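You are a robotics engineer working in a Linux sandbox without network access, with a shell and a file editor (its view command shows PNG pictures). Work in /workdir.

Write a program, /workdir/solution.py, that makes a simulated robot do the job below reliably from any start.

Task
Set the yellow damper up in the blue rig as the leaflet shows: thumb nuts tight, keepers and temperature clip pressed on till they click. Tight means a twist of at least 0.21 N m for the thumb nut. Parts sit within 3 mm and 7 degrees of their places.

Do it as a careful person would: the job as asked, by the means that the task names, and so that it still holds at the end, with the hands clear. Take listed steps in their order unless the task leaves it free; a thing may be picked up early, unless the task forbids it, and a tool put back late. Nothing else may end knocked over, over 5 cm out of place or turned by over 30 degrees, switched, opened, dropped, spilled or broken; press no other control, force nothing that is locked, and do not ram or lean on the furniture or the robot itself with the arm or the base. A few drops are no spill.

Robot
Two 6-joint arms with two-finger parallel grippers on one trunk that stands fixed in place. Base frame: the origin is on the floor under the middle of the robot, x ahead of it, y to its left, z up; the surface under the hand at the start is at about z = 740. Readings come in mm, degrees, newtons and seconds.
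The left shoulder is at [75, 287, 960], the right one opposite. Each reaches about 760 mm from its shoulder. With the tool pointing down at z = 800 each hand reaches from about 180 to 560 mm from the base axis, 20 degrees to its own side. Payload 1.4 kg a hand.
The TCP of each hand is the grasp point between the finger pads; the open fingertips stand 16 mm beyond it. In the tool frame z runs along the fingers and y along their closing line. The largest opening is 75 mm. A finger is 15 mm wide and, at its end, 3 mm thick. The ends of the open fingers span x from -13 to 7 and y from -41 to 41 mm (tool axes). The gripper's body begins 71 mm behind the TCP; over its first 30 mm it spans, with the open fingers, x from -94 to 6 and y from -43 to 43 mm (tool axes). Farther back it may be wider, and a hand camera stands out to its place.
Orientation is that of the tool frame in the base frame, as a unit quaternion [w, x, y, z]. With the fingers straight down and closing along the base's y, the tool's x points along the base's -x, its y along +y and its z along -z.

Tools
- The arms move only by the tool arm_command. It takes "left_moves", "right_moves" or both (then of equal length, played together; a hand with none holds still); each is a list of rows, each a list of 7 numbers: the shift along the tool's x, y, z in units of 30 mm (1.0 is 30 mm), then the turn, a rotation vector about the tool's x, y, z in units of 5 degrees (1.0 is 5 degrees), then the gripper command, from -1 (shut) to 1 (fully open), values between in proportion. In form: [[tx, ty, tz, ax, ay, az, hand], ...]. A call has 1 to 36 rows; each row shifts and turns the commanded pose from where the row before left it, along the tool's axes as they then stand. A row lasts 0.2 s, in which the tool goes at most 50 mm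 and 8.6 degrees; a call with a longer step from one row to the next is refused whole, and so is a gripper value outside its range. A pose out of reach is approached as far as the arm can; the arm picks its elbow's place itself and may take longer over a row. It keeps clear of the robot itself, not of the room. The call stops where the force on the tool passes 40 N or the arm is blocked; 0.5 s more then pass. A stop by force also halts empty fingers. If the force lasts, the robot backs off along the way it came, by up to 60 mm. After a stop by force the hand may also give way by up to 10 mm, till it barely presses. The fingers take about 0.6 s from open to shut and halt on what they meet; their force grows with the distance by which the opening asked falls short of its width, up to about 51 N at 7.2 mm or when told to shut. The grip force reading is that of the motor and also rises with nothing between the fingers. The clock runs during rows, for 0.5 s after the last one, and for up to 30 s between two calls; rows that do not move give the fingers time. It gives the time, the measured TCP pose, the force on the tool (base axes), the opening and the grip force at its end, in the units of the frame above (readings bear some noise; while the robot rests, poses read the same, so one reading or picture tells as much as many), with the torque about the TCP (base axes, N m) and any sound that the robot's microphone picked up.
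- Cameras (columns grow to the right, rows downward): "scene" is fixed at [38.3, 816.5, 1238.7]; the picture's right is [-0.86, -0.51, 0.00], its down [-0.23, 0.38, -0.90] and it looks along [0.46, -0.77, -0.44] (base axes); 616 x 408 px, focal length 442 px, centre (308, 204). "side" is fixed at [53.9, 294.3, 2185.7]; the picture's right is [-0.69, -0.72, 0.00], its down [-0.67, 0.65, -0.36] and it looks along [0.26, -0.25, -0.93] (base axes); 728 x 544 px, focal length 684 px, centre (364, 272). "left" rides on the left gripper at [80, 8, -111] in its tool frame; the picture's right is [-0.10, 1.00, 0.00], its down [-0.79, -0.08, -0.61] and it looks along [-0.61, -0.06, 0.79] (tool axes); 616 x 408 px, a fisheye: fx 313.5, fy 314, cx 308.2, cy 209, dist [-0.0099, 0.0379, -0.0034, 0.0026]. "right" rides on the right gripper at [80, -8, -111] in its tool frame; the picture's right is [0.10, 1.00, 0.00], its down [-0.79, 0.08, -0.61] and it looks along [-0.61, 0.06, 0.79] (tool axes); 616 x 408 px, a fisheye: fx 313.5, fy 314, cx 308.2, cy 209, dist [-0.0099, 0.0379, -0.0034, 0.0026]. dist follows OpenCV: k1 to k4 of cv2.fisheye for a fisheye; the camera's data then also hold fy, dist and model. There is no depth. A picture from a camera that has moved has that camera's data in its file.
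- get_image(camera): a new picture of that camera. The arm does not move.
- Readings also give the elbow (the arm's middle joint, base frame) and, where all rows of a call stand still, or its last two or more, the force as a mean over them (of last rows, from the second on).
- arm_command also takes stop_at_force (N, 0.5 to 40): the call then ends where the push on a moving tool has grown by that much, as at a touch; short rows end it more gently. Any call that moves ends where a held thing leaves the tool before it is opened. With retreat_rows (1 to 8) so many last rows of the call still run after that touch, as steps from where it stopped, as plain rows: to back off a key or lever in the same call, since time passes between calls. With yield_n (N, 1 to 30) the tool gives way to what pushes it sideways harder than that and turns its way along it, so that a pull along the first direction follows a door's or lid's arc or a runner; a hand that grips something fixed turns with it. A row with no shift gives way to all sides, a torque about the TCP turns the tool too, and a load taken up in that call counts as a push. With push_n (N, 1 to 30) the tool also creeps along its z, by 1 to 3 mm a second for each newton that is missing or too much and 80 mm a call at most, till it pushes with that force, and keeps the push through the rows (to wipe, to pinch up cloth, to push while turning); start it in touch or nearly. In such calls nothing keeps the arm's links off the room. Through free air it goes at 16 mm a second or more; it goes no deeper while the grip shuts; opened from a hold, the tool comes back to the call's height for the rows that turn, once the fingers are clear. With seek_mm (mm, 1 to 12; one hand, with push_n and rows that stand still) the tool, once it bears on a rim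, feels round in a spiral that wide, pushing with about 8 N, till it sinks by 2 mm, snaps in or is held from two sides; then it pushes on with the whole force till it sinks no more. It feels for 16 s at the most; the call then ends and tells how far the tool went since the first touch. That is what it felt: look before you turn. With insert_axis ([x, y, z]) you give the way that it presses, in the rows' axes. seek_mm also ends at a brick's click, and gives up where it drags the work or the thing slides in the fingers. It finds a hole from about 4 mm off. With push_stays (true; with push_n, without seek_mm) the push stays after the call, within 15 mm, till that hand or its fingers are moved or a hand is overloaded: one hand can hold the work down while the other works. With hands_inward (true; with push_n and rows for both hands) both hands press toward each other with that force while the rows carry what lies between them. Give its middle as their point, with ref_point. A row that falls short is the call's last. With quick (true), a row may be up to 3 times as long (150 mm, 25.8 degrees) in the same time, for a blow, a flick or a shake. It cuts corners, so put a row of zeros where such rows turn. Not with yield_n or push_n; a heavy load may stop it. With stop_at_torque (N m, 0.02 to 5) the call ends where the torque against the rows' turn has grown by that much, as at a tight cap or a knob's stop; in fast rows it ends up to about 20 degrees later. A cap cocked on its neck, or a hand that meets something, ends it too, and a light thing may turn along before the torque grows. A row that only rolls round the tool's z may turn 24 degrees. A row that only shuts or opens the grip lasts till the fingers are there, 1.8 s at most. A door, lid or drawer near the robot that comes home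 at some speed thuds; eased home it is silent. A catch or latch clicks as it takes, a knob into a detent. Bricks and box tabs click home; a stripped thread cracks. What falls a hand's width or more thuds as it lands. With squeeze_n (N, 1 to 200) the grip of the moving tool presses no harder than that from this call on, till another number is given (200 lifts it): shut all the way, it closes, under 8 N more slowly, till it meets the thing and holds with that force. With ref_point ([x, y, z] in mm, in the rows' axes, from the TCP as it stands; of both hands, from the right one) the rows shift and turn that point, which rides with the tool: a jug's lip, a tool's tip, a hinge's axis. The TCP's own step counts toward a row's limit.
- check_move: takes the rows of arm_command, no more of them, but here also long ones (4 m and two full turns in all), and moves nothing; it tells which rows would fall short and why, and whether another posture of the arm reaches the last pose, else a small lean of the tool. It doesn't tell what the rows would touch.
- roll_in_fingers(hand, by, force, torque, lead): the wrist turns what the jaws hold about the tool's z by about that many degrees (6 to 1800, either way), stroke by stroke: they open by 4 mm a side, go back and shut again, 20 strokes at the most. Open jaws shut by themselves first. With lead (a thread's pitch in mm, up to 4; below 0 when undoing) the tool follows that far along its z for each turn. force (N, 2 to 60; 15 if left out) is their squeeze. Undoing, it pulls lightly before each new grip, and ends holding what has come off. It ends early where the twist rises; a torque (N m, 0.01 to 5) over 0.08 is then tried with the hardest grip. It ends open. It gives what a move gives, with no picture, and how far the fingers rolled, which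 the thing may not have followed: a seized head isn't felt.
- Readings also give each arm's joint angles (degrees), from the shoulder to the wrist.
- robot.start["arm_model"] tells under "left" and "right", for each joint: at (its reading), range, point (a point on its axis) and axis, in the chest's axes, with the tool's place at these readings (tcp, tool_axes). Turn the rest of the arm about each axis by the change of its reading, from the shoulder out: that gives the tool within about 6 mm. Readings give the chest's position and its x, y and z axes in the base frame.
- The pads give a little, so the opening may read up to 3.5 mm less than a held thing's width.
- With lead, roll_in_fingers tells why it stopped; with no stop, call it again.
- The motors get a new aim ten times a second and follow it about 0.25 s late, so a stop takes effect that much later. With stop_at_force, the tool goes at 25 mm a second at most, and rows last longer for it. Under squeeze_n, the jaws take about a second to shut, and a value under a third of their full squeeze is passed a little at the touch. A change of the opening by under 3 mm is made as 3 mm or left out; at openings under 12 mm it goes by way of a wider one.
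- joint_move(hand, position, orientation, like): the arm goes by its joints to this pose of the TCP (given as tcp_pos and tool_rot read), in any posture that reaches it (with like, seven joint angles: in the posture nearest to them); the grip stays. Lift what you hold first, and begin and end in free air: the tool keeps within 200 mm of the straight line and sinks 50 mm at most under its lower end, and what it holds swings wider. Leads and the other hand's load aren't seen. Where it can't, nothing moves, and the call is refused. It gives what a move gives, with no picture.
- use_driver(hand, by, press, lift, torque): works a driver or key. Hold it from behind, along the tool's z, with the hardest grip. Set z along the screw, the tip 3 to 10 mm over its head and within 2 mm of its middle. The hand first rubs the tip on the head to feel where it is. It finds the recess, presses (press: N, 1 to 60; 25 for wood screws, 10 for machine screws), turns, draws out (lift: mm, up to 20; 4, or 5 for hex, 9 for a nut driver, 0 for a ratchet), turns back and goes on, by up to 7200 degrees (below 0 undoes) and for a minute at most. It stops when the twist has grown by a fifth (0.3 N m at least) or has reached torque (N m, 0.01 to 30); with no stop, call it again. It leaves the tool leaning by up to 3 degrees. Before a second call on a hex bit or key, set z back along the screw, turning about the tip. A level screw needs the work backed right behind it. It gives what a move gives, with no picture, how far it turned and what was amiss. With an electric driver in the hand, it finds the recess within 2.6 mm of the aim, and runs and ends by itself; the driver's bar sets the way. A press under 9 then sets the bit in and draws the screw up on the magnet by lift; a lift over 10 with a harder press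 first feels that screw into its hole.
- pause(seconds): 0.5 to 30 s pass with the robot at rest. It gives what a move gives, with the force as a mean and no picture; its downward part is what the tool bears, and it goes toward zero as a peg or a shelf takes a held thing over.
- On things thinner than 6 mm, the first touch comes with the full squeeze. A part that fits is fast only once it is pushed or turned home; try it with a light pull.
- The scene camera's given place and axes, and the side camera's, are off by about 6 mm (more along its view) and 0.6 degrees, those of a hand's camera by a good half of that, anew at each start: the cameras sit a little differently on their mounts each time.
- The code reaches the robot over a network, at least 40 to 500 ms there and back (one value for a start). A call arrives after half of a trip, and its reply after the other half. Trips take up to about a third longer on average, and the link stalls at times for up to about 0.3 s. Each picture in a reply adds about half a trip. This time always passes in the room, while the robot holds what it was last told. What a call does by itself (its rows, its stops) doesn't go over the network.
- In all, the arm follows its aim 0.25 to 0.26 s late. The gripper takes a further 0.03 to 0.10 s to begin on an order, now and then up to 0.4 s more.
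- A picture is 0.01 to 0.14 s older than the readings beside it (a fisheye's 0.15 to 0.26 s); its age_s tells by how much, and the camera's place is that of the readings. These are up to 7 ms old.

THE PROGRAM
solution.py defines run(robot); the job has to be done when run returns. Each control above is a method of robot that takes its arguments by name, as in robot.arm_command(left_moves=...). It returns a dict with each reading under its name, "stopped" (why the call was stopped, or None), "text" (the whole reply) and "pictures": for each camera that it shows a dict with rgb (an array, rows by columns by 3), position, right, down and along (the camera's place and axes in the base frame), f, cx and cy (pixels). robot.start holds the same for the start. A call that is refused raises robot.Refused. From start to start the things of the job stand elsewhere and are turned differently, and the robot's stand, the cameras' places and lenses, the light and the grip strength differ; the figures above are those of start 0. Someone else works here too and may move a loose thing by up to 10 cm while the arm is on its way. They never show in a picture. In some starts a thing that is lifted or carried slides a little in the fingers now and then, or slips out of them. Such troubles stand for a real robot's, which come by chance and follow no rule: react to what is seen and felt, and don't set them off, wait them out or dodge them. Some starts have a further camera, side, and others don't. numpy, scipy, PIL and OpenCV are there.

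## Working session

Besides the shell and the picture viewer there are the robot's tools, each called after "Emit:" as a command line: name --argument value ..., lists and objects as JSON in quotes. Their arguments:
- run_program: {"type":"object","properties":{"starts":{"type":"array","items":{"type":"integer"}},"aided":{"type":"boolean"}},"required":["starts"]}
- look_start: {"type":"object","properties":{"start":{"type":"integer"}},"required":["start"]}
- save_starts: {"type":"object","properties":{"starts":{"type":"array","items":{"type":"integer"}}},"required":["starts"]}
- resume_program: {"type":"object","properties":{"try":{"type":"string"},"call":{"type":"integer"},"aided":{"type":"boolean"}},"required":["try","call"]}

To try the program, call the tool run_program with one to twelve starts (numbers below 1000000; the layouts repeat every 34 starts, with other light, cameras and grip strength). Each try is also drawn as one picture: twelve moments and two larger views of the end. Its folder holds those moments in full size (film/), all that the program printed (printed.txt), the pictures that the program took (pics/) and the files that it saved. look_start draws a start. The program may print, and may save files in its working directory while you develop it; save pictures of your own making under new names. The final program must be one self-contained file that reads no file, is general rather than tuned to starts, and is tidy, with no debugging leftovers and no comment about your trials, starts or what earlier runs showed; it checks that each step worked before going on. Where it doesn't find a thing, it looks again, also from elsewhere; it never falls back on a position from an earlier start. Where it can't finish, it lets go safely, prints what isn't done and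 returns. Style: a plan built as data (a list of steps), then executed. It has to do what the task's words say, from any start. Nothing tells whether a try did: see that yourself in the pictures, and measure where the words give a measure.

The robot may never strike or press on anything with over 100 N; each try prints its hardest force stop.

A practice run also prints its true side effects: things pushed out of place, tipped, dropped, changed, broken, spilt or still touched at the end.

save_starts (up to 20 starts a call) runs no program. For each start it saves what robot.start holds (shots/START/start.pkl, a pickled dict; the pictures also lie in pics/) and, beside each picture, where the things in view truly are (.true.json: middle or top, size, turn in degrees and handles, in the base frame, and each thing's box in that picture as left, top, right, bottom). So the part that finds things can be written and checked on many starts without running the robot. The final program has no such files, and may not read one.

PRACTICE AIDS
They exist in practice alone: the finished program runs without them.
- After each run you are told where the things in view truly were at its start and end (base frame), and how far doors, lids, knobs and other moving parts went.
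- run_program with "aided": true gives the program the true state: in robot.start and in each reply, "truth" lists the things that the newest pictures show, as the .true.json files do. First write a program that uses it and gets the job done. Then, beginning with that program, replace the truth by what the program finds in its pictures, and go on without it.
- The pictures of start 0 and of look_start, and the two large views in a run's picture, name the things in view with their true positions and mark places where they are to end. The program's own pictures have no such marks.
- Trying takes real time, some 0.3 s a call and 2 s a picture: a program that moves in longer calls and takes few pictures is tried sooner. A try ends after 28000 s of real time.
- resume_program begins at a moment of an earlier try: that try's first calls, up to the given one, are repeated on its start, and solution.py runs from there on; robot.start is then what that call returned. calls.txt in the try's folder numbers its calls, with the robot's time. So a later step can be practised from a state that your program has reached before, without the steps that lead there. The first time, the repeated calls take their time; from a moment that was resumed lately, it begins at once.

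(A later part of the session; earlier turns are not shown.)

```bash
cd /workdir && wc -l src/*.py && cat build.sh && ls runs
```

```text
   79 src/a_geom.py
  107 src/b_arm.py
  132 src/c_shape.py
   72 src/d_models.py
  137 src/d_parts.py
  140 src/e_view.py
  147 src/f_hand.py
  122 src/g_calibrate.py
  122 src/h_find.py
  186 src/i_plan.py
   38 src/j_steps.py
  159 src/k_bench.py
 1441 total
#!/bin/bash
cd /workdir; cat src/[a-y]_*.py > sol.py
003_start0
004_start0
005_start0
005_start1
005_start2
006_start0
007_start6
008_start0
008_start12
008_start19
008_start22
008_start27
008_start3
009_start0
010_start0
011_start0
012_start22
013_start0
013_start27
014_start0
015_start0
016_start0
017_start17
017_start27
017_start3
017_start8
018_start0
018_start27
```

```bash
cd /workdir && cat src/a_geom.py src/b_arm.py src/c_shape.py src/d_models.py
```

```text
import copy
import functools
import itertools
from dataclasses import dataclass, field

import cv2
import numpy as np
from scipy import ndimage
from scipy.optimize import least_squares
from scipy.spatial.transform import Rotation

# ---------------------------------------------------------------- geometry (mm, degrees)

X, Y, Z = np.eye(3)


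def turn(axis, degrees):
    """Rotation matrix about a unit axis."""
    return cv2.Rodrigues(np.radians(degrees) * np.asarray(axis, float))[0]


def frame(position=(0, 0, 0), rotation=None):
    """A 4 x 4 pose."""
    pose = np.eye(4)
    pose[:3, 3] = position
    if rotation is not None:
        pose[:3, :3] = rotation
    return pose


def flat(x, y, z, yaw=0.0):
    """An upright pose."""
    return frame((x, y, z), turn(Z, yaw))


def inverse(pose):
    return frame(-pose[:3, :3].T @ pose[:3, 3], pose[:3, :3].T)


def apply(pose, points):
    return np.asarray(points, float) @ pose[:3, :3].T + pose[:3, 3]


def shifted(pose, shift):
    return frame(pose[:3, 3] + shift, pose[:3, :3])


def nudged(pose, step, about=None):
    """The pose moved by step = (shift, rotation vector), turning about a point."""
    about = pose[:3, 3] if about is None else about
    rotation = turn(step[3:], 1.0)
    return frame(rotation @ (pose[:3, 3] - about) + about + step[:3], rotation @ pose[:3, :3])


def rotation_vector(rotation):
    return np.degrees(Rotation.from_matrix(rotation).as_rotvec())


def difference(pose, origin):
    """The step that nudges origin onto pose."""
    return np.r_[pose[:3, 3] - origin[:3, 3], rotation_vector(pose[:3, :3] @ origin[:3, :3].T)]


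def yaw_of(pose):
    return np.degrees(np.arctan2(pose[1, 0] - pose[0, 1], pose[0, 0] + pose[1, 1]))


def tilt_of(pose):
    return np.degrees(np.arccos(np.clip(pose[2, 2], -1, 1)))


def wrap(degrees, period=360.0):
    return (degrees + period / 2) % period - period / 2


def norm(vector):
    return np.linalg.norm(vector, axis=-1)


# ---------------------------------------------------------------- arm kinematics

SIDES = {"left": 1.0, "right": -1.0}
LOWEST = np.array([-148.0, -88.0, 13.8, -88.0, 2.0, -118.0])
HIGHEST = np.array([173.0, 118.0, 175.0, 88.0, 178.0, 118.0])
UPPER_ARM, FOREARM, FOREARM_BEND, WRIST_LINK = 264.0, np.hypot(245, 60), np.arctan2(60, 245), 74.0
WRIST_IN_TOOL = np.array([-44.0, 0.0, -166.3])


def dot(first, second):
    return (first * second).sum(-1, keepdims=True)


def shoulder(side):
    return np.array([60.0, 300.0 * side, 960.0])


def skeleton(side, joints):
    """For joint angles (..., 6): the tool's poses, a point on each joint's axis, and those axes."""
    q1, q2, q3, q4, q5, q6 = np.moveaxis(np.radians(joints)[..., None], -2, 0)
    out = X * np.cos(q1) - side * Y * np.sin(q1)
    across = np.cross(Z, out)

    def raised(angle):
        return out * np.sin(angle) + Z * np.cos(angle)

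    base = shoulder(side) + 20 * out
    elbow = base + UPPER_ARM * raised(q2)
    cuff = elbow + FOREARM * raised(q2 + q3 - FOREARM_BEND)
    link, back = raised(q2 + q3 + q4), raised(q2 + q3 + q4 + np.pi / 2)
    wrist = cuff + WRIST_LINK * link
    z = link * np.sin(q5) - side * across * np.cos(q5)
    x = back * np.cos(q6) - side * np.cross(z, back) * np.sin(q6)
    poses = np.zeros(x.shape[:-1] + (4, 4))
    poses[..., :3, :] = np.stack([x, np.cross(z, x), z, wrist - WRIST_IN_TOOL[0] * x - WRIST_IN_TOOL[2] * z], -1)
    poses[..., 3, 3] = 1
    return (poses, np.stack([base - 20 * out, base, elbow, cuff, wrist, wrist], -2),
            np.stack([0 * out - side * Z, across, across, across, -side * back, -side * z], -2))


def forward(side, joints):
    return skeleton(side, joints)[0]


def backward(side, poses):
    """Joint angles for tool poses (..., 4, 4). Out of reach, the elbow comes out overstretched."""
    x, z = poses[..., :3, 0], poses[..., :3, 2]
    reach = poses[..., :3, 3] + WRIST_IN_TOOL[0] * x + WRIST_IN_TOOL[2] * z - shoulder(side)
    radius = norm(reach[..., :2])[..., None]
    out = reach * (1, 1, 0) / radius
    pitch = np.arctan2(dot(z, out), z[..., 2:]) % (2 * np.pi)
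    q5 = np.arccos(np.clip(-side * dot(z, np.cross(Z, out)), -1, 1))
    far, high = radius - 20 - WRIST_LINK * np.sin(pitch), reach[..., 2:] - WRIST_LINK * np.cos(pitch)
    cosine = (far ** 2 + high ** 2 - UPPER_ARM ** 2 - FOREARM ** 2) / (2 * UPPER_ARM * FOREARM)
    bend = np.arccos(np.clip(cosine, -1, 1)) - np.maximum(cosine - 1, 0)
    q2 = np.arctan2(far, high) - np.arctan2(FOREARM * np.sin(bend), UPPER_ARM + FOREARM * np.cos(bend))
    q3 = bend + FOREARM_BEND
    back = out * np.cos(pitch) - Z * np.sin(pitch)
    q6 = -side * np.arctan2(dot(np.cross(back, x), z), dot(back, x))
    q1 = -side * np.arctan2(out[..., 1:2], out[..., :1])
    return np.degrees(np.concatenate([q1, q2, q3, pitch - q2 - q3, q5, q6], -1))


def slack(joints):
    """Degrees to the nearest joint limit, or to where the upper arm leans on the chest."""
    room = np.minimum(joints - LOWEST, HIGHEST - joints)
    room[..., 1] = np.minimum(room[..., 1], joints[..., 1] + 22)
    room[..., 2] = np.minimum((joints[..., 2] - LOWEST[2] - 8) / 2, HIGHEST[2] - joints[..., 2])
    return room.min(-1)


def trunk_gap(poses):
    """How far tool poses in the base frame are from where the arm refuses to go."""
    balls = np.array([(73, 0, -127, 13), (-22, 0, -35, 42), (-30, 0, -84, 58)])
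    centres = poses[..., ::2, :3] @ balls[:, :3].T + poses[..., ::2, 3:] - ((172,), (871,))
    return (np.linalg.norm(np.maximum(centres, 0), axis=-2) - balls[:, 3]).min(-1)


def jacobian(side, joints, point):
    """How a point of the tool shifts (mm) and turns (degrees) for a degree of each joint."""
    pose, points, axes = skeleton(side, joints)
    return np.c_[np.radians(np.cross(axes, apply(pose, point) - points)), axes].T


def gravity_torques(side, joints):
    """About what each joint bears of the arm's own weight (N m)."""
    poses, points, axes = skeleton(side, joints)
    centres = [(points[..., j, :] + points[..., j + 1, :]) / 2 for j in (1, 2, 3)]
    centres += [points[..., 4, :] + along * poses[..., :3, 2] for along in (20, 80)]
    torques = np.zeros(np.shape(joints))
    for last, (mass, centre) in enumerate(zip((1.4, 1.0, 0.45, 0.4, 0.7), centres), 2):
        moments = np.cross(centre[..., None, :] - points, -9.81e-3 * mass * Z)
        torques[..., :last] += dot(moments, axes)[..., :last, 0]
    return torques


def pointing(yaw=0.0, pitch=0.0):
    """Tool rotation: fingers down, then swung by pitch toward the heading yaw."""
    return turn(Z, yaw) @ turn(Y, -pitch) @ np.diag([-1.0, 1.0, -1.0])


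def heading(side, position):
    """The direction from the shoulder to a place."""
    offset = np.asarray(position)[:2] - shoulder(side)[:2]
    return np.degrees(np.arctan2(offset[1], offset[0]))


# ---------------------------------------------------------------- shapes

class Shape:
    """Boxes and cylinders, with the edges of them that show in a picture."""

    def __init__(self, spacing=2.0):
        self.spacing = spacing
        self.boxes, self.cylinders, self.outlines = [], [], []
        self.points, self.tangents = np.zeros((0, 3)), np.zeros((0, 3))

    def _add(self, points, tangents):
        self.points = np.vstack([self.points, points])
        self.tangents = np.vstack([self.tangents, np.broadcast_to(tangents, points.shape)])
        return self

    def _along(self, length):
        count = max(2, int(length / self.spacing))
        return (np.arange(count) + 0.5) / count

    def line(self, start, end):
        start, span = np.array(start, float), np.subtract(end, start)
        return self._add(start + self._along(norm(span))[:, None] * span, span / norm(span))

    def path(self, corners):
        for start, end in zip(corners, corners[1:]):
            self.line(start, end)
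        return self

    def rectangle(self, xs, ys, z):
        return self.path([(xs[i], ys[j], z) for i, j in ((0, 0), (1, 0), (1, 1), (0, 1), (0, 0))])

    def circle(self, centre, radius, axis=2):
        angles = 2 * np.pi * self._along(max(2 * np.pi * radius, 12 * self.spacing))[:, None]
        u, v = np.eye(3)[(axis + 1) % 3], np.eye(3)[(axis + 2) % 3]
        return self._add(centre + radius * (u * np.cos(angles) + v * np.sin(angles)),
                         v * np.cos(angles) - u * np.sin(angles))

    def box(self, xs, ys, zs, edges="top sides"):
        self.boxes.append(np.array([xs, ys, zs], float).T)
        if "top" in edges:
            self.rectangle(xs, ys, zs[1])
        if "foot" in edges:
            self.rectangle(xs, ys, zs[0])
        if "sides" in edges:
            for x, y in itertools.product(xs, ys):
                self.line((x, y, zs[0]), (x, y, zs[1]))
        return self

    def cylinder(self, centre, radius, span, edges="top sides", axis=2):
        """centre: the two coordinates across the axis; span: the two ends along it."""
        foot, top = (np.insert(np.array(centre, float), axis, end) for end in span)
        self.cylinders.append((foot, radius, span[1] - span[0], axis))
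        if "top" in edges:
            self.circle(top, radius, axis)
        if "foot" in edges:
            self.circle(foot, radius, axis)
        if "sides" in edges:
            self.outlines.append((foot + self._along(span[1] - span[0])[:, None] * (top - foot),
                                  radius, np.eye(3)[axis]))
        return self

    @property
    def reach(self):
        """How far the shape goes from its origin."""
        return norm(self.points).max()

    def edges(self, eye):
        """Points and tangents of all edges, with the cylinders' outlines as seen from eye."""
        points, tangents = [self.points], [self.tangents]
        for spine, radius, axis in self.outlines:
            toward = eye - spine[0]
            toward = toward - (toward @ axis) * axis
            distance = norm(toward)
            if distance > 1.5 * radius:
                cosine = radius / distance
                across = np.cross(axis, toward) * np.sqrt(1 - cosine ** 2)
                for side in (1, -1):
                    points.append(spine + (toward * cosine + side * across) * cosine)
                    tangents.append(np.broadcast_to(axis, spine.shape))
        return np.vstack(points), np.vstack(tangents)

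    def hides(self, eye, points, grow=-0.25):
        """Which of the points lie behind the solids, grown by a margin, as seen from eye."""
        rays = points - eye
        rays = np.where(np.abs(rays) < 1e-9, 1e-9, rays)
        hidden = np.zeros(len(points), bool)
        for low, high in self.boxes:
            first, second = (low - grow - eye) / rays, (high + grow - eye) / rays
            enter, leave = np.minimum(first, second).max(1), np.maximum(first, second).min(1)
            hidden |= (enter < leave) & (enter < 1) & (leave > 0)
        for foot, radius, length, axis in self.cylinders:
            across = [(axis + 1) % 3, (axis + 2) % 3]
            start, step = (eye - foot)[across], rays[:, across]
            a, b = (step * step).sum(1), step @ start
            root = np.sqrt(np.maximum(b * b - a * (start @ start - (radius + grow) ** 2), 0))
            first = (foot[axis] - grow - eye[axis]) / rays[:, axis]
            second = (foot[axis] + length + grow - eye[axis]) / rays[:, axis]
            enter = np.maximum(np.minimum(first, second), (-b - root) / a)
            leave = np.minimum(np.maximum(first, second), (-b + root) / a)
            hidden |= (enter < leave) & (enter < 1) & (leave > 0)
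        return hidden

    def skin(self, spacing):
        """Points all over the solids' surfaces."""
        def steps(low, high):
            return np.linspace(low, high, int(np.ceil((high - low) / spacing)) + 1)

        faces = []
        for box, axis in itertools.product(self.boxes, range(3)):
            lines = [box[:, axis] if other == axis else steps(*box[:, other]) for other in range(3)]
            faces.append(np.stack(np.meshgrid(*lines), -1).reshape(-1, 3))
        for foot, radius, length, axis in self.cylinders:
            rims = [(radius, along) for along in steps(0, length)]
            rims += itertools.product(steps(0, radius)[:-1], (0, length))
            for size, along in rims:
                angles = steps(0, 2 * np.pi * size) / max(size, 1e-9)
                faces.append(foot + np.insert(size * np.c_[np.cos(angles), np.sin(angles)], axis, along, 1))
        return np.vstack(faces)

    def distance(self, points):
        """How far each point is from the solids (negative inside)."""
        nearest = np.full(points.shape[:-1], np.inf)
        gaps = [np.maximum(low - points, points - high) for low, high in self.boxes]
        for foot, radius, length, axis in self.cylinders:
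            offset = points - foot
            gaps.append(np.stack([norm(np.delete(offset, axis, -1)) - radius,
                                  np.abs(offset[..., axis] - length / 2) - length / 2], -1))
        for gap in gaps:
            nearest = np.minimum(nearest, norm(np.maximum(gap, 0)) + np.minimum(gap.max(-1), 0))
        return nearest


# ---------------------------------------------------------------- the rig and the hand

TABLE = 740.0
PLATE = np.array([[-88.0, 58.0], [-243.0, 247.4]])
FULL_OPENING = 75.0


def rig_shape():
    """The rig; x = 0 is the damper's axis and z = 0 the table."""
    rig = Shape(2.5).box(*PLATE, (2, 12), "top foot")
    rig.box(PLATE[0] + (2, -2), PLATE[1] + (2, -2), (0, 14), "")
    rig.box((-22.2, 22.2), (126.2, 230.4), (12, 18.4), "top")
    rig.box((-31.4, 31.4), (-150.2, -81.7), (12, 18.3), "top")
    rig.box((-75.3, -31), (-118.1, -97.7), (12, 18.3), "")
    rig.path([(-33, -118.1, 18.4), (-75.3, -118.1, 18.4), (-75.3, -97.7, 18.4), (-33, -97.7, 18.4)])
    rig.box((-28, 28), (-243, -163), (12, 61.5), "")
    rig.rectangle((-40.1, -27.6), (156.8, 217.3), 14.3).rectangle((-15.3, 15.3), (-233.1, -172.5), 62.4)
    rig.spacing = 1.2
    for x, y in itertools.product((-75.9, 46.3), (-230.9, 235.2)):
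        rig.circle((x, y, 16.6), 4.1)
    for dowel in ((0, 214), (0, 188), (17, -131), (-17, -131)):
        rig.cylinder(dowel, 3.9, (20, 41.6))
    for post in ((34, 27), (-34, 27)):
        rig.cylinder(post, 3.8, (18, 100.6), "top").cylinder(post, 8.1, (12, 18), "top")
    for stud in ((-66, 92), (-66, -108)):
        rig.cylinder(stud, 6.9, (12, 33), "top").cylinder(stud, 2.9, (33, 50.3))
    return rig


def finger_outlines():
    """The open fingers' outlines as their camera sees them, in the tool frame."""
    fingers = Shape(1.5)
    for side in (-1, 1):
        for outline in ([(-7.2, 0.5, 14), (-14.7, 0.5, 7), (-42.2, 0.5, -35)],
                        [(6, 3.7, 11), (7.6, 6.8, -13.5), (7.4, 20.2, -45)]):
            fingers.path([(x, side * (FULL_OPENING / 2 + y), z) for x, y, z in outline])
    fingers.spacing = 0.25
    for side in (-1, 1):
        fingers.line((4, side * 38.0, 18.7), (4, side * 40.0, 18.7))
    return fingers


def finger_pieces(opening):
    """Corners of the convex pieces of the fingers and of their rack, in the tool frame."""
    levels = [(17, -8, 6, 3.5), (-13.5, -28, 8, 7), (-62, -60, 10, 27)]  # z, back, front, thickness
    pieces = [np.array([(x, side * (opening / 2 + y), z) for z, back, front, thickness in pair
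                        for x in (back, front) for y in (0, thickness)])
              for pair in zip(levels, levels[1:]) for side in (-1, 1)]
    return pieces + [np.array(list(itertools.product((-60, 10), (y, y + 25), (-56, -100))), float)
                     for y in np.arange(-62.5, 60, 25)]


def finger_skin():
    """Points on the inner and outer faces of the finger on the +y side, as if the grip were shut."""
    inner, outer = [], []
    for z in (17, 12, 7, 1, -5, -11, -18, -25, -32, -40, -48, -56, -64):
        back, front, thickness = (np.interp(-z, (-17, 13.5, 62), ends) for ends in ((-8, -28, -60), (6, 8, 10), (3.3, 7, 27)))
        for x in np.linspace(back, front, int((front - back) / (5 if z > -15 else 8)) + 2):
            inner += [(x, 0, z)] * (z > -20)
            outer.append((x, thickness, z))
    return np.array(inner), np.array(outer)


RIG = rig_shape()
INNER_FACE, OUTER_FACE = finger_skin()
GRIPPER_BODY = Shape().box((-94, 10), (-45, 45), (-110, -71), "").box((-60, 10), (-62, 62), (-100, -60), "")
CAMERA_BODY = Shape().box((-13, 13), (-21, 21), (-24, 8), "")
HOUSING = np.vstack([GRIPPER_BODY.skin(16), apply(frame((80, 0, -111), turn(Y, -38)), CAMERA_BODY.skin(14)),
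                     np.linspace((10, 0, -125), (80, 0, -120), 6),
                     Shape().cylinder((-44, 0), 36, (-200, -110), "").skin(24)])
```

```bash
cd /workdir && cat src/d_parts.py src/e_view.py
```

```text
# ---------------------------------------------------------------- the parts (z = 0 at the bottom)

def ring(radius, bore, height, bevel, foot=0.6):
    shape = Shape(1.2).cylinder((0, 0), radius, (foot, height - 0.1), "foot sides")
    return shape.circle((0, 0, height), radius - bevel).circle((0, 0, height), bore)


def block(xs, ys, height, holes, pin_top):
    """A block with dowel holes and an upright pin at the origin."""
    shape = Shape(1.5).box(xs, ys, (0.2, height), "top foot sides")
    for hole in holes:
        shape.circle((*hole, height), 4.2)
    return shape.cylinder((0, 0), 4.9, (height, pin_top - 0.2), "sides").circle((0, 0, pin_top), 3.8)


def bush_shape():
    return ring(14.2, 5.1, 27.2, 0.35, 20).cylinder((0, 0), 10.35, (2, 20), "foot sides")


def keeper_shape():
    return Shape(1.0).cylinder((0, 0), 7.8, (0.5, 13), "foot sides").cylinder((0, 0), 5.9, (13, 14.7), "top")


def damper_shape():
    shape = Shape(1.5)
    for y in (-125, 125):
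        shape.cylinder((0, y), 16.8, (8.6, 27.2), "top foot sides").circle((0, y, 28), 11.8)
    shape.spacing = 2.5
    shape.cylinder((0, 18), 18, (-16.7, 104.9), "top foot sides", 1).cylinder((0, 18), 5.3, (-108, -16.7), "sides", 1)
    return shape.circle((0, 54.6, 18), 18, 1).circle((0, 75.7, 18), 18, 1)


def sensor_shape():
    shape = Shape(1.2)
    for y in (-100, 100):
        shape.cylinder((0, y), 7.3, (5, 11.3), "top").circle((0, y, 11.3), 3.9)
    shape.spacing = 2.0
    shape.box((-8, 8), (-23, 85), (1.7, 14.2), "top foot sides").rectangle((-4.7, 4.7), (-0.2, 60.2), 15.9)
    return shape.cylinder((0, 8), 2.5, (-93, -23), "", 1)


def clip_shape():
    shape = Shape(1.5).box((-22.7, 22.7), (-9.4, 9.4), (25.9, 30), "top foot sides")
    for xs in ((-22.7, -19), (19, 22.7)):
        shape.box(xs, (-9.4, 9.4), (0, 25.9), "foot sides")
    return shape.box((-11.9, 11.9), (-8.3, 8.3), (30, 47.4), "top sides")


def stand_shape():
    shape = Shape(2.0).box((-25, 25), (-55, 55), (0.5, 6), "top")
    for y in (-30, 30):
        shape.cylinder((0, y), 8, (6, 19), "").cylinder((0, y), 3.5, (19, 26), "")
    return shape


def leaflet_shape():
    """The leaflet, which leans back from its foot at x = 0."""
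    shape, lean = Shape(4.0), 0.554
    for z in range(0, 280, 20):
        shape.box((lean * z, lean * z + 40), (-210, 210), (z, z + 20), "")
    return shape.path([(100 * lean, -210, 100), (0, -210, 2), (0, 210, 2), (100 * lean, 210, 100)])


def holds(points, axes, width, cost=0.0):
    """Ways to pinch a part: where the fingers' ends meet it, and along which axis. Later points cost more."""
    return [(np.array(point, float), axis, width, cost + 0.25 * rank) for rank, point in enumerate(points) for axis in axes]


def up(x, y, heights):
    return [(x, y, z) for z in heights]


ACROSS, LENGTHWISE = (X, -X), (Y, -Y)
ALL_ROUND = [turn(Z, yaw) @ X for yaw in range(0, 360, 15)]
UPRIGHT = frame()
ROUND = 24


@dataclass(eq=False)
class Kind:
    name: str
    shape: Shape
    colours: tuple             # its colours, as the pictures are sorted into them
    level: float               # the height at which its outline is sought
    symmetry: int = 1          # how many times it repeats in a turn about its z
    holds: list = field(default_factory=list)
    rests: tuple = (UPRIGHT,)  # the poses in which it can lie on the table


LEAFLET = Kind("leaflet", leaflet_shape(), ("grey", "teal", "blue"), 2)
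STAND = Kind("washer stand", stand_shape(), ("grey",), 2, 2)
LOAD_CELL = Kind("load cell", block((-18, 18), (-18, 80), 20, [(0, 41), (0, 67)], 71), ("grey", "purple"), 8, 1,
                 holds([(0, y, 14) for y in (32, 42, 22)], ACROSS, 36) + holds(up(0, 0, (36, 46)), ALL_ROUND, 9.6, 2))
CROSSHEAD = Kind("crosshead", block((-28, 28), (-42, 17), 20, [(-17, -28), (17, -28)], 71), ("red",), 8, 1,
                 holds([(0, y, 14) for y in (-12, -4)], ACROSS, 56) + holds([(0, -12.5, 14)], LENGTHWISE, 59)
                 + holds(up(0, 0, (36, 46)), ALL_ROUND, 9.6, 1))
SPACER = Kind("spacer", ring(14.65, 5.1, 12, 0.6), ("teal",), 8, ROUND, holds(up(0, 0, (9.5, 11, 12.5, 14)), [X], 29))
DAMPER = Kind("damper", damper_shape(), ("yellow", "green", "grey"), 18, 1,
              [hold for roll in range(-24, 25, 8) for hold in holds(
                  [(0, y, 18) - deep * turn(Y, roll) @ Z for y in (25, 35, 45, 55) for deep in (3, -1)],
                  [turn(Y, roll) @ axis for axis in ACROSS], 36, abs(roll) / 8)])
BUSH = Kind("bush", bush_shape(), ("red",), 18, ROUND, holds(up(0, 0, (24, 26, 28, 30)), [X], 29))
WASHER = Kind("washer", ring(15.7, 5.6, 3.1, 0), ("grey",), 2, ROUND, holds(up(0, 0, (3, 4.5, 6)), [X], 32))
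NUT = Kind("thumb nut", ring(14.8, 6, 15.7, 0.9, 2), ("yellow",), 8, ROUND, holds(up(0, 0, (10, 11.5, 13, 14.5)), [X], 30))
SENSOR = Kind("sensor", sensor_shape(), ("purple", "grey"), 8, 1,
              holds([(0, y, z) for y in (20, 5, 35, 50) for z in (10, 13)], ACROSS, 16)
              + holds([(0, -34, z) for z in (10, 12.5)], ACROSS, 5, 8))
KEEPER = Kind("keeper", keeper_shape(), ("grey",), 8, ROUND, holds(up(0, 0, (9.5, 11, 12.5, 14)), [X], 16))
CLIP = Kind("temperature clip", clip_shape(), ("green",), 8, 2,
            holds([(0, y, z) for z in (41, 44) for y in (0, 3)], ACROSS, 24) + holds(up(0, 0, (38, 41)), [Y], 18),
            (frame((0, 25, 9.7), turn(X, 90)), UPRIGHT))
SADDLE = Kind("saddle", block((-46, 46), (-13, 13), 11.7, [(-34, 0), (34, 0)], 45), ("grey",), 8, 2,
              holds(up(0, 0, (9.5, 11, 12.5)), [Y], 26) + holds(up(0, 0, (25, 30)), ALL_ROUND[:12], 9.6, 1))
WEIGHT = Kind("weight", ring(24.8, 5.4, 13.2, 0), ("grey",), 8, ROUND, holds(up(0, 0, (9.5, 11, 12.5, 14)), [X], 50))


@dataclass(eq=False)
class Thing:
    kind: Kind
    pose: np.ndarray

    @property
    def body(self):
        return self.kind.shape, self.pose

    def distance(self, points):
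        return self.kind.shape.distance(apply(inverse(self.pose), points))

    def overlaps(self, other):
        return other.distance(apply(self.pose, self.kind.shape.points)).min() < -2 or self.apart(other.pose) < 12

    def apart(self, pose):
        """How far its middle is from where it would be at that pose."""
        middle = self.kind.shape.points.mean(0)
        return norm(apply(self.pose, middle) - apply(pose, middle))


# ---------------------------------------------------------------- pictures and edge fitting

TONES = np.array([[0.25, 1, 0.5], [0.5, -1, 0.5], [0.25, 0, -1]], np.float32)  # light, red, yellow


def given_camera_pose(picture):
    axes = np.array([picture["right"], picture["down"], picture["along"]], float).T
    return frame(picture["position"], Rotation.from_matrix(axes).as_matrix())


def sample(image, pixels, how=cv2.INTER_LINEAR):
    return cv2.remap(image, pixels.astype(np.float32), None, how)


class View:
    """A picture of a hand camera; pose is the camera's (x right, y down, z along)."""

    def __init__(self, picture, pose):
        self.pose = pose
        self.rgb = np.ascontiguousarray(picture["rgb"], np.uint8)
        self.focal = np.array([picture["f"], picture.get("fy", picture["f"])])
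        self.centre = np.array([picture["cx"], picture["cy"]])
        self.lens = np.r_[np.asarray(picture["dist"], float)[::-1], 1.0]
        self.free = np.zeros(self.rgb.shape[:2], np.uint8)
        self.free[4:-4, 4:-4] = 1
        self.hand = self.links = self.labels = None

    def project(self, points):
        local = (points - self.pose[:3, 3]) @ self.pose[:3, :3]
        radius = np.maximum(norm(local[..., :2]), 1e-9)
        angle = np.arctan2(radius, local[..., 2])
        bent = angle * np.polyval(self.lens, np.minimum(angle, 1.5) ** 2)
        return self.centre + self.focal * local[..., :2] * (bent / radius)[..., None]

    def rays(self, pixels):
        """The pixels' directions in the camera's axes."""
        offset = (np.asarray(pixels, float) - self.centre) / self.focal
        bent = np.maximum(norm(offset), 1e-9)
        angle = bent
        for _ in range(8):
            angle = bent / np.polyval(self.lens, angle ** 2)
        return np.concatenate([offset * (np.sin(angle) / bent)[..., None], np.cos(angle)[..., None]], -1)

    def blank_out(self, points, margin):
        """Marks what the points' hull covers as not showing the scene."""
        hull = cv2.convexHull(self.project(points).round().astype(np.int32))
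        cv2.fillPoly(self.free, [hull], 0)
        cv2.polylines(self.free, [hull], True, 0, 2 * margin + 1)

    def sees(self, points):
        return sample(self.free, self.project(points)[None], cv2.INTER_NEAREST)[0] > 0

    def visible_edges(self, bodies, others=()):
        """Edge points and tangents of bodies = [(shape, pose)] that nothing hides."""
        eye = self.pose[:3, 3]
        found = [(shape.edges(apply(inverse(pose), eye)), pose) for shape, pose in bodies]
        points = np.vstack([apply(pose, edge[0]) for edge, pose in found])
        tangents = np.vstack([edge[1] @ pose[:3, :3].T for edge, pose in found])
        keep = self.sees(points)
        for group, grow in ((bodies, -0.25), (others, 1.5)):
            for shape, pose in group:
                back = inverse(pose)
                keep[keep] = ~shape.hides(apply(back, eye), apply(back, points[keep]), grow)
        return points[keep], tangents[keep]

    def edge_profiles(self, points, tangents, reach):
        """For each edge point: its normal's gradient by the point's place, and the contrast
        at half-pixel steps along that normal."""
        pixels = self.project(points)
        slopes = np.stack([(self.project(points + 0.1 * axis) - pixels) / 0.1 for axis in np.eye(3)], -1)
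        along = np.einsum("nij,nj->ni", slopes, tangents)
        along /= np.maximum(norm(along), 1e-9)[:, None]
        normals = along[:, ::-1] * (1, -1)
        steps = np.arange(-2 * reach - 4, 2 * reach + 5) / 2
        places = pixels[:, None] + steps[:, None] * normals[:, None]
        tones = sum(sample(self.rgb, places + side * along[:, None], cv2.INTER_CUBIC) @ TONES
                    for side in (-1.0, 0.0, 1.0)) / 3
        contrast = norm(tones[:, 3:] + tones[:, 2:-1] - tones[:, 1:-2] - tones[:, :-3]) / 2
        contrast = (contrast[:, 1:] + contrast[:, :-1]) / (2 * tones[..., 0].mean(1, keepdims=True) + 60)
        contrast *= sample(self.free, places[:, 2:-2], cv2.INTER_NEAREST)
        return np.einsum("ni,nij->nj", normals, slopes), contrast


def on_level(eye, rays, z):
    """Where rays from eye meet the level z."""
    return eye + rays * ((z - eye[..., 2]) / np.minimum(rays[..., 2], -1e-3))[..., None]


def nearest_edges(contrast, expected, width):
    """For each profile the offset (pixels) of the likeliest edge about expected, and its strength."""
    left, middle, right = contrast[:, :-2], contrast[:, 1:-1], contrast[:, 2:]
    peaks = (middle > left) & (middle >= right) & (left > 0) & (right > 0)
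    steps = (np.arange(middle.shape[1]) - middle.shape[1] // 2) / 2
    offsets = steps + (right - left) / np.maximum(2 * middle - left - right, 1e-6) / 4
    strength = peaks * middle ** 2 / (middle ** 2 + 0.12 ** 2)
    score = strength * np.sqrt(middle) * np.exp(-0.5 * ((steps - expected[:, None]) / width) ** 2)
    best = np.arange(len(score)), score.argmax(1)
    return np.where(peaks[best], offsets[best], 0), strength[best]


@dataclass
class Fit:
    step: np.ndarray         # how the bodies have to be nudged
    information: np.ndarray  # inverse covariance of that step, from the pictures alone
    support: float           # share of the visible edges that the pictures confirm
    count: int               # number of visible edge points


def fit_edges(views, bodies, about, spread, others=(), reaches=(8, 4, 2, 2)):
    """Moves bodies = [(shape, pose)] as one, about a point, until their edges lie on those in
    the views. spread: standard deviations (or the covariance) of the six-part step."""
    spread = np.asarray(spread, float)
    prior = np.linalg.inv(spread if spread.ndim == 2 else np.diag(np.maximum(spread, 1e-3) ** 2))
    step, fit = np.zeros(6), Fit(np.zeros(6), np.zeros((6, 6)), 0.0, 0)
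    for reach in reaches:
        moved = [(shape, nudged(pose, step, about)) for shape, pose in bodies]
        rows, contrasts = [], []
        for view in views:
            points, tangents = view.visible_edges(moved, others)
            if len(points):
                gradient, contrast = view.edge_profiles(points, tangents, reach)
                rows.append(np.c_[gradient, np.radians(np.cross(points - about - step[:3], gradient))])
                contrasts.append(contrast)
        if sum(map(len, rows)) < 8:
            return Fit(step, np.zeros((6, 6)), 0.0, 0)
        rows, contrast, change = np.vstack(rows), np.vstack(contrasts), np.zeros(6)
        for width in np.geomspace(reach, max(reach / 3, 0.8), 4):
            offsets, strength = nearest_edges(contrast, rows @ change, width)
            for _ in range(2):
                miss = offsets - rows @ change
                weights = strength / (1 + (miss / width) ** 2) ** 2
                information = (rows.T * weights) @ rows / max(width, 1.5) ** 2
                pull = (rows.T * weights) @ offsets / max(width, 1.5) ** 2
                change = np.linalg.solve(information + prior, pull - prior @ step)
        step = difference(nudged(nudged(frame(about), step), change), frame(about))
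        support = np.mean(strength / (1 + (offsets - rows @ change) ** 4))
        fit = Fit(step, information, float(support), len(rows))
    return fit
```

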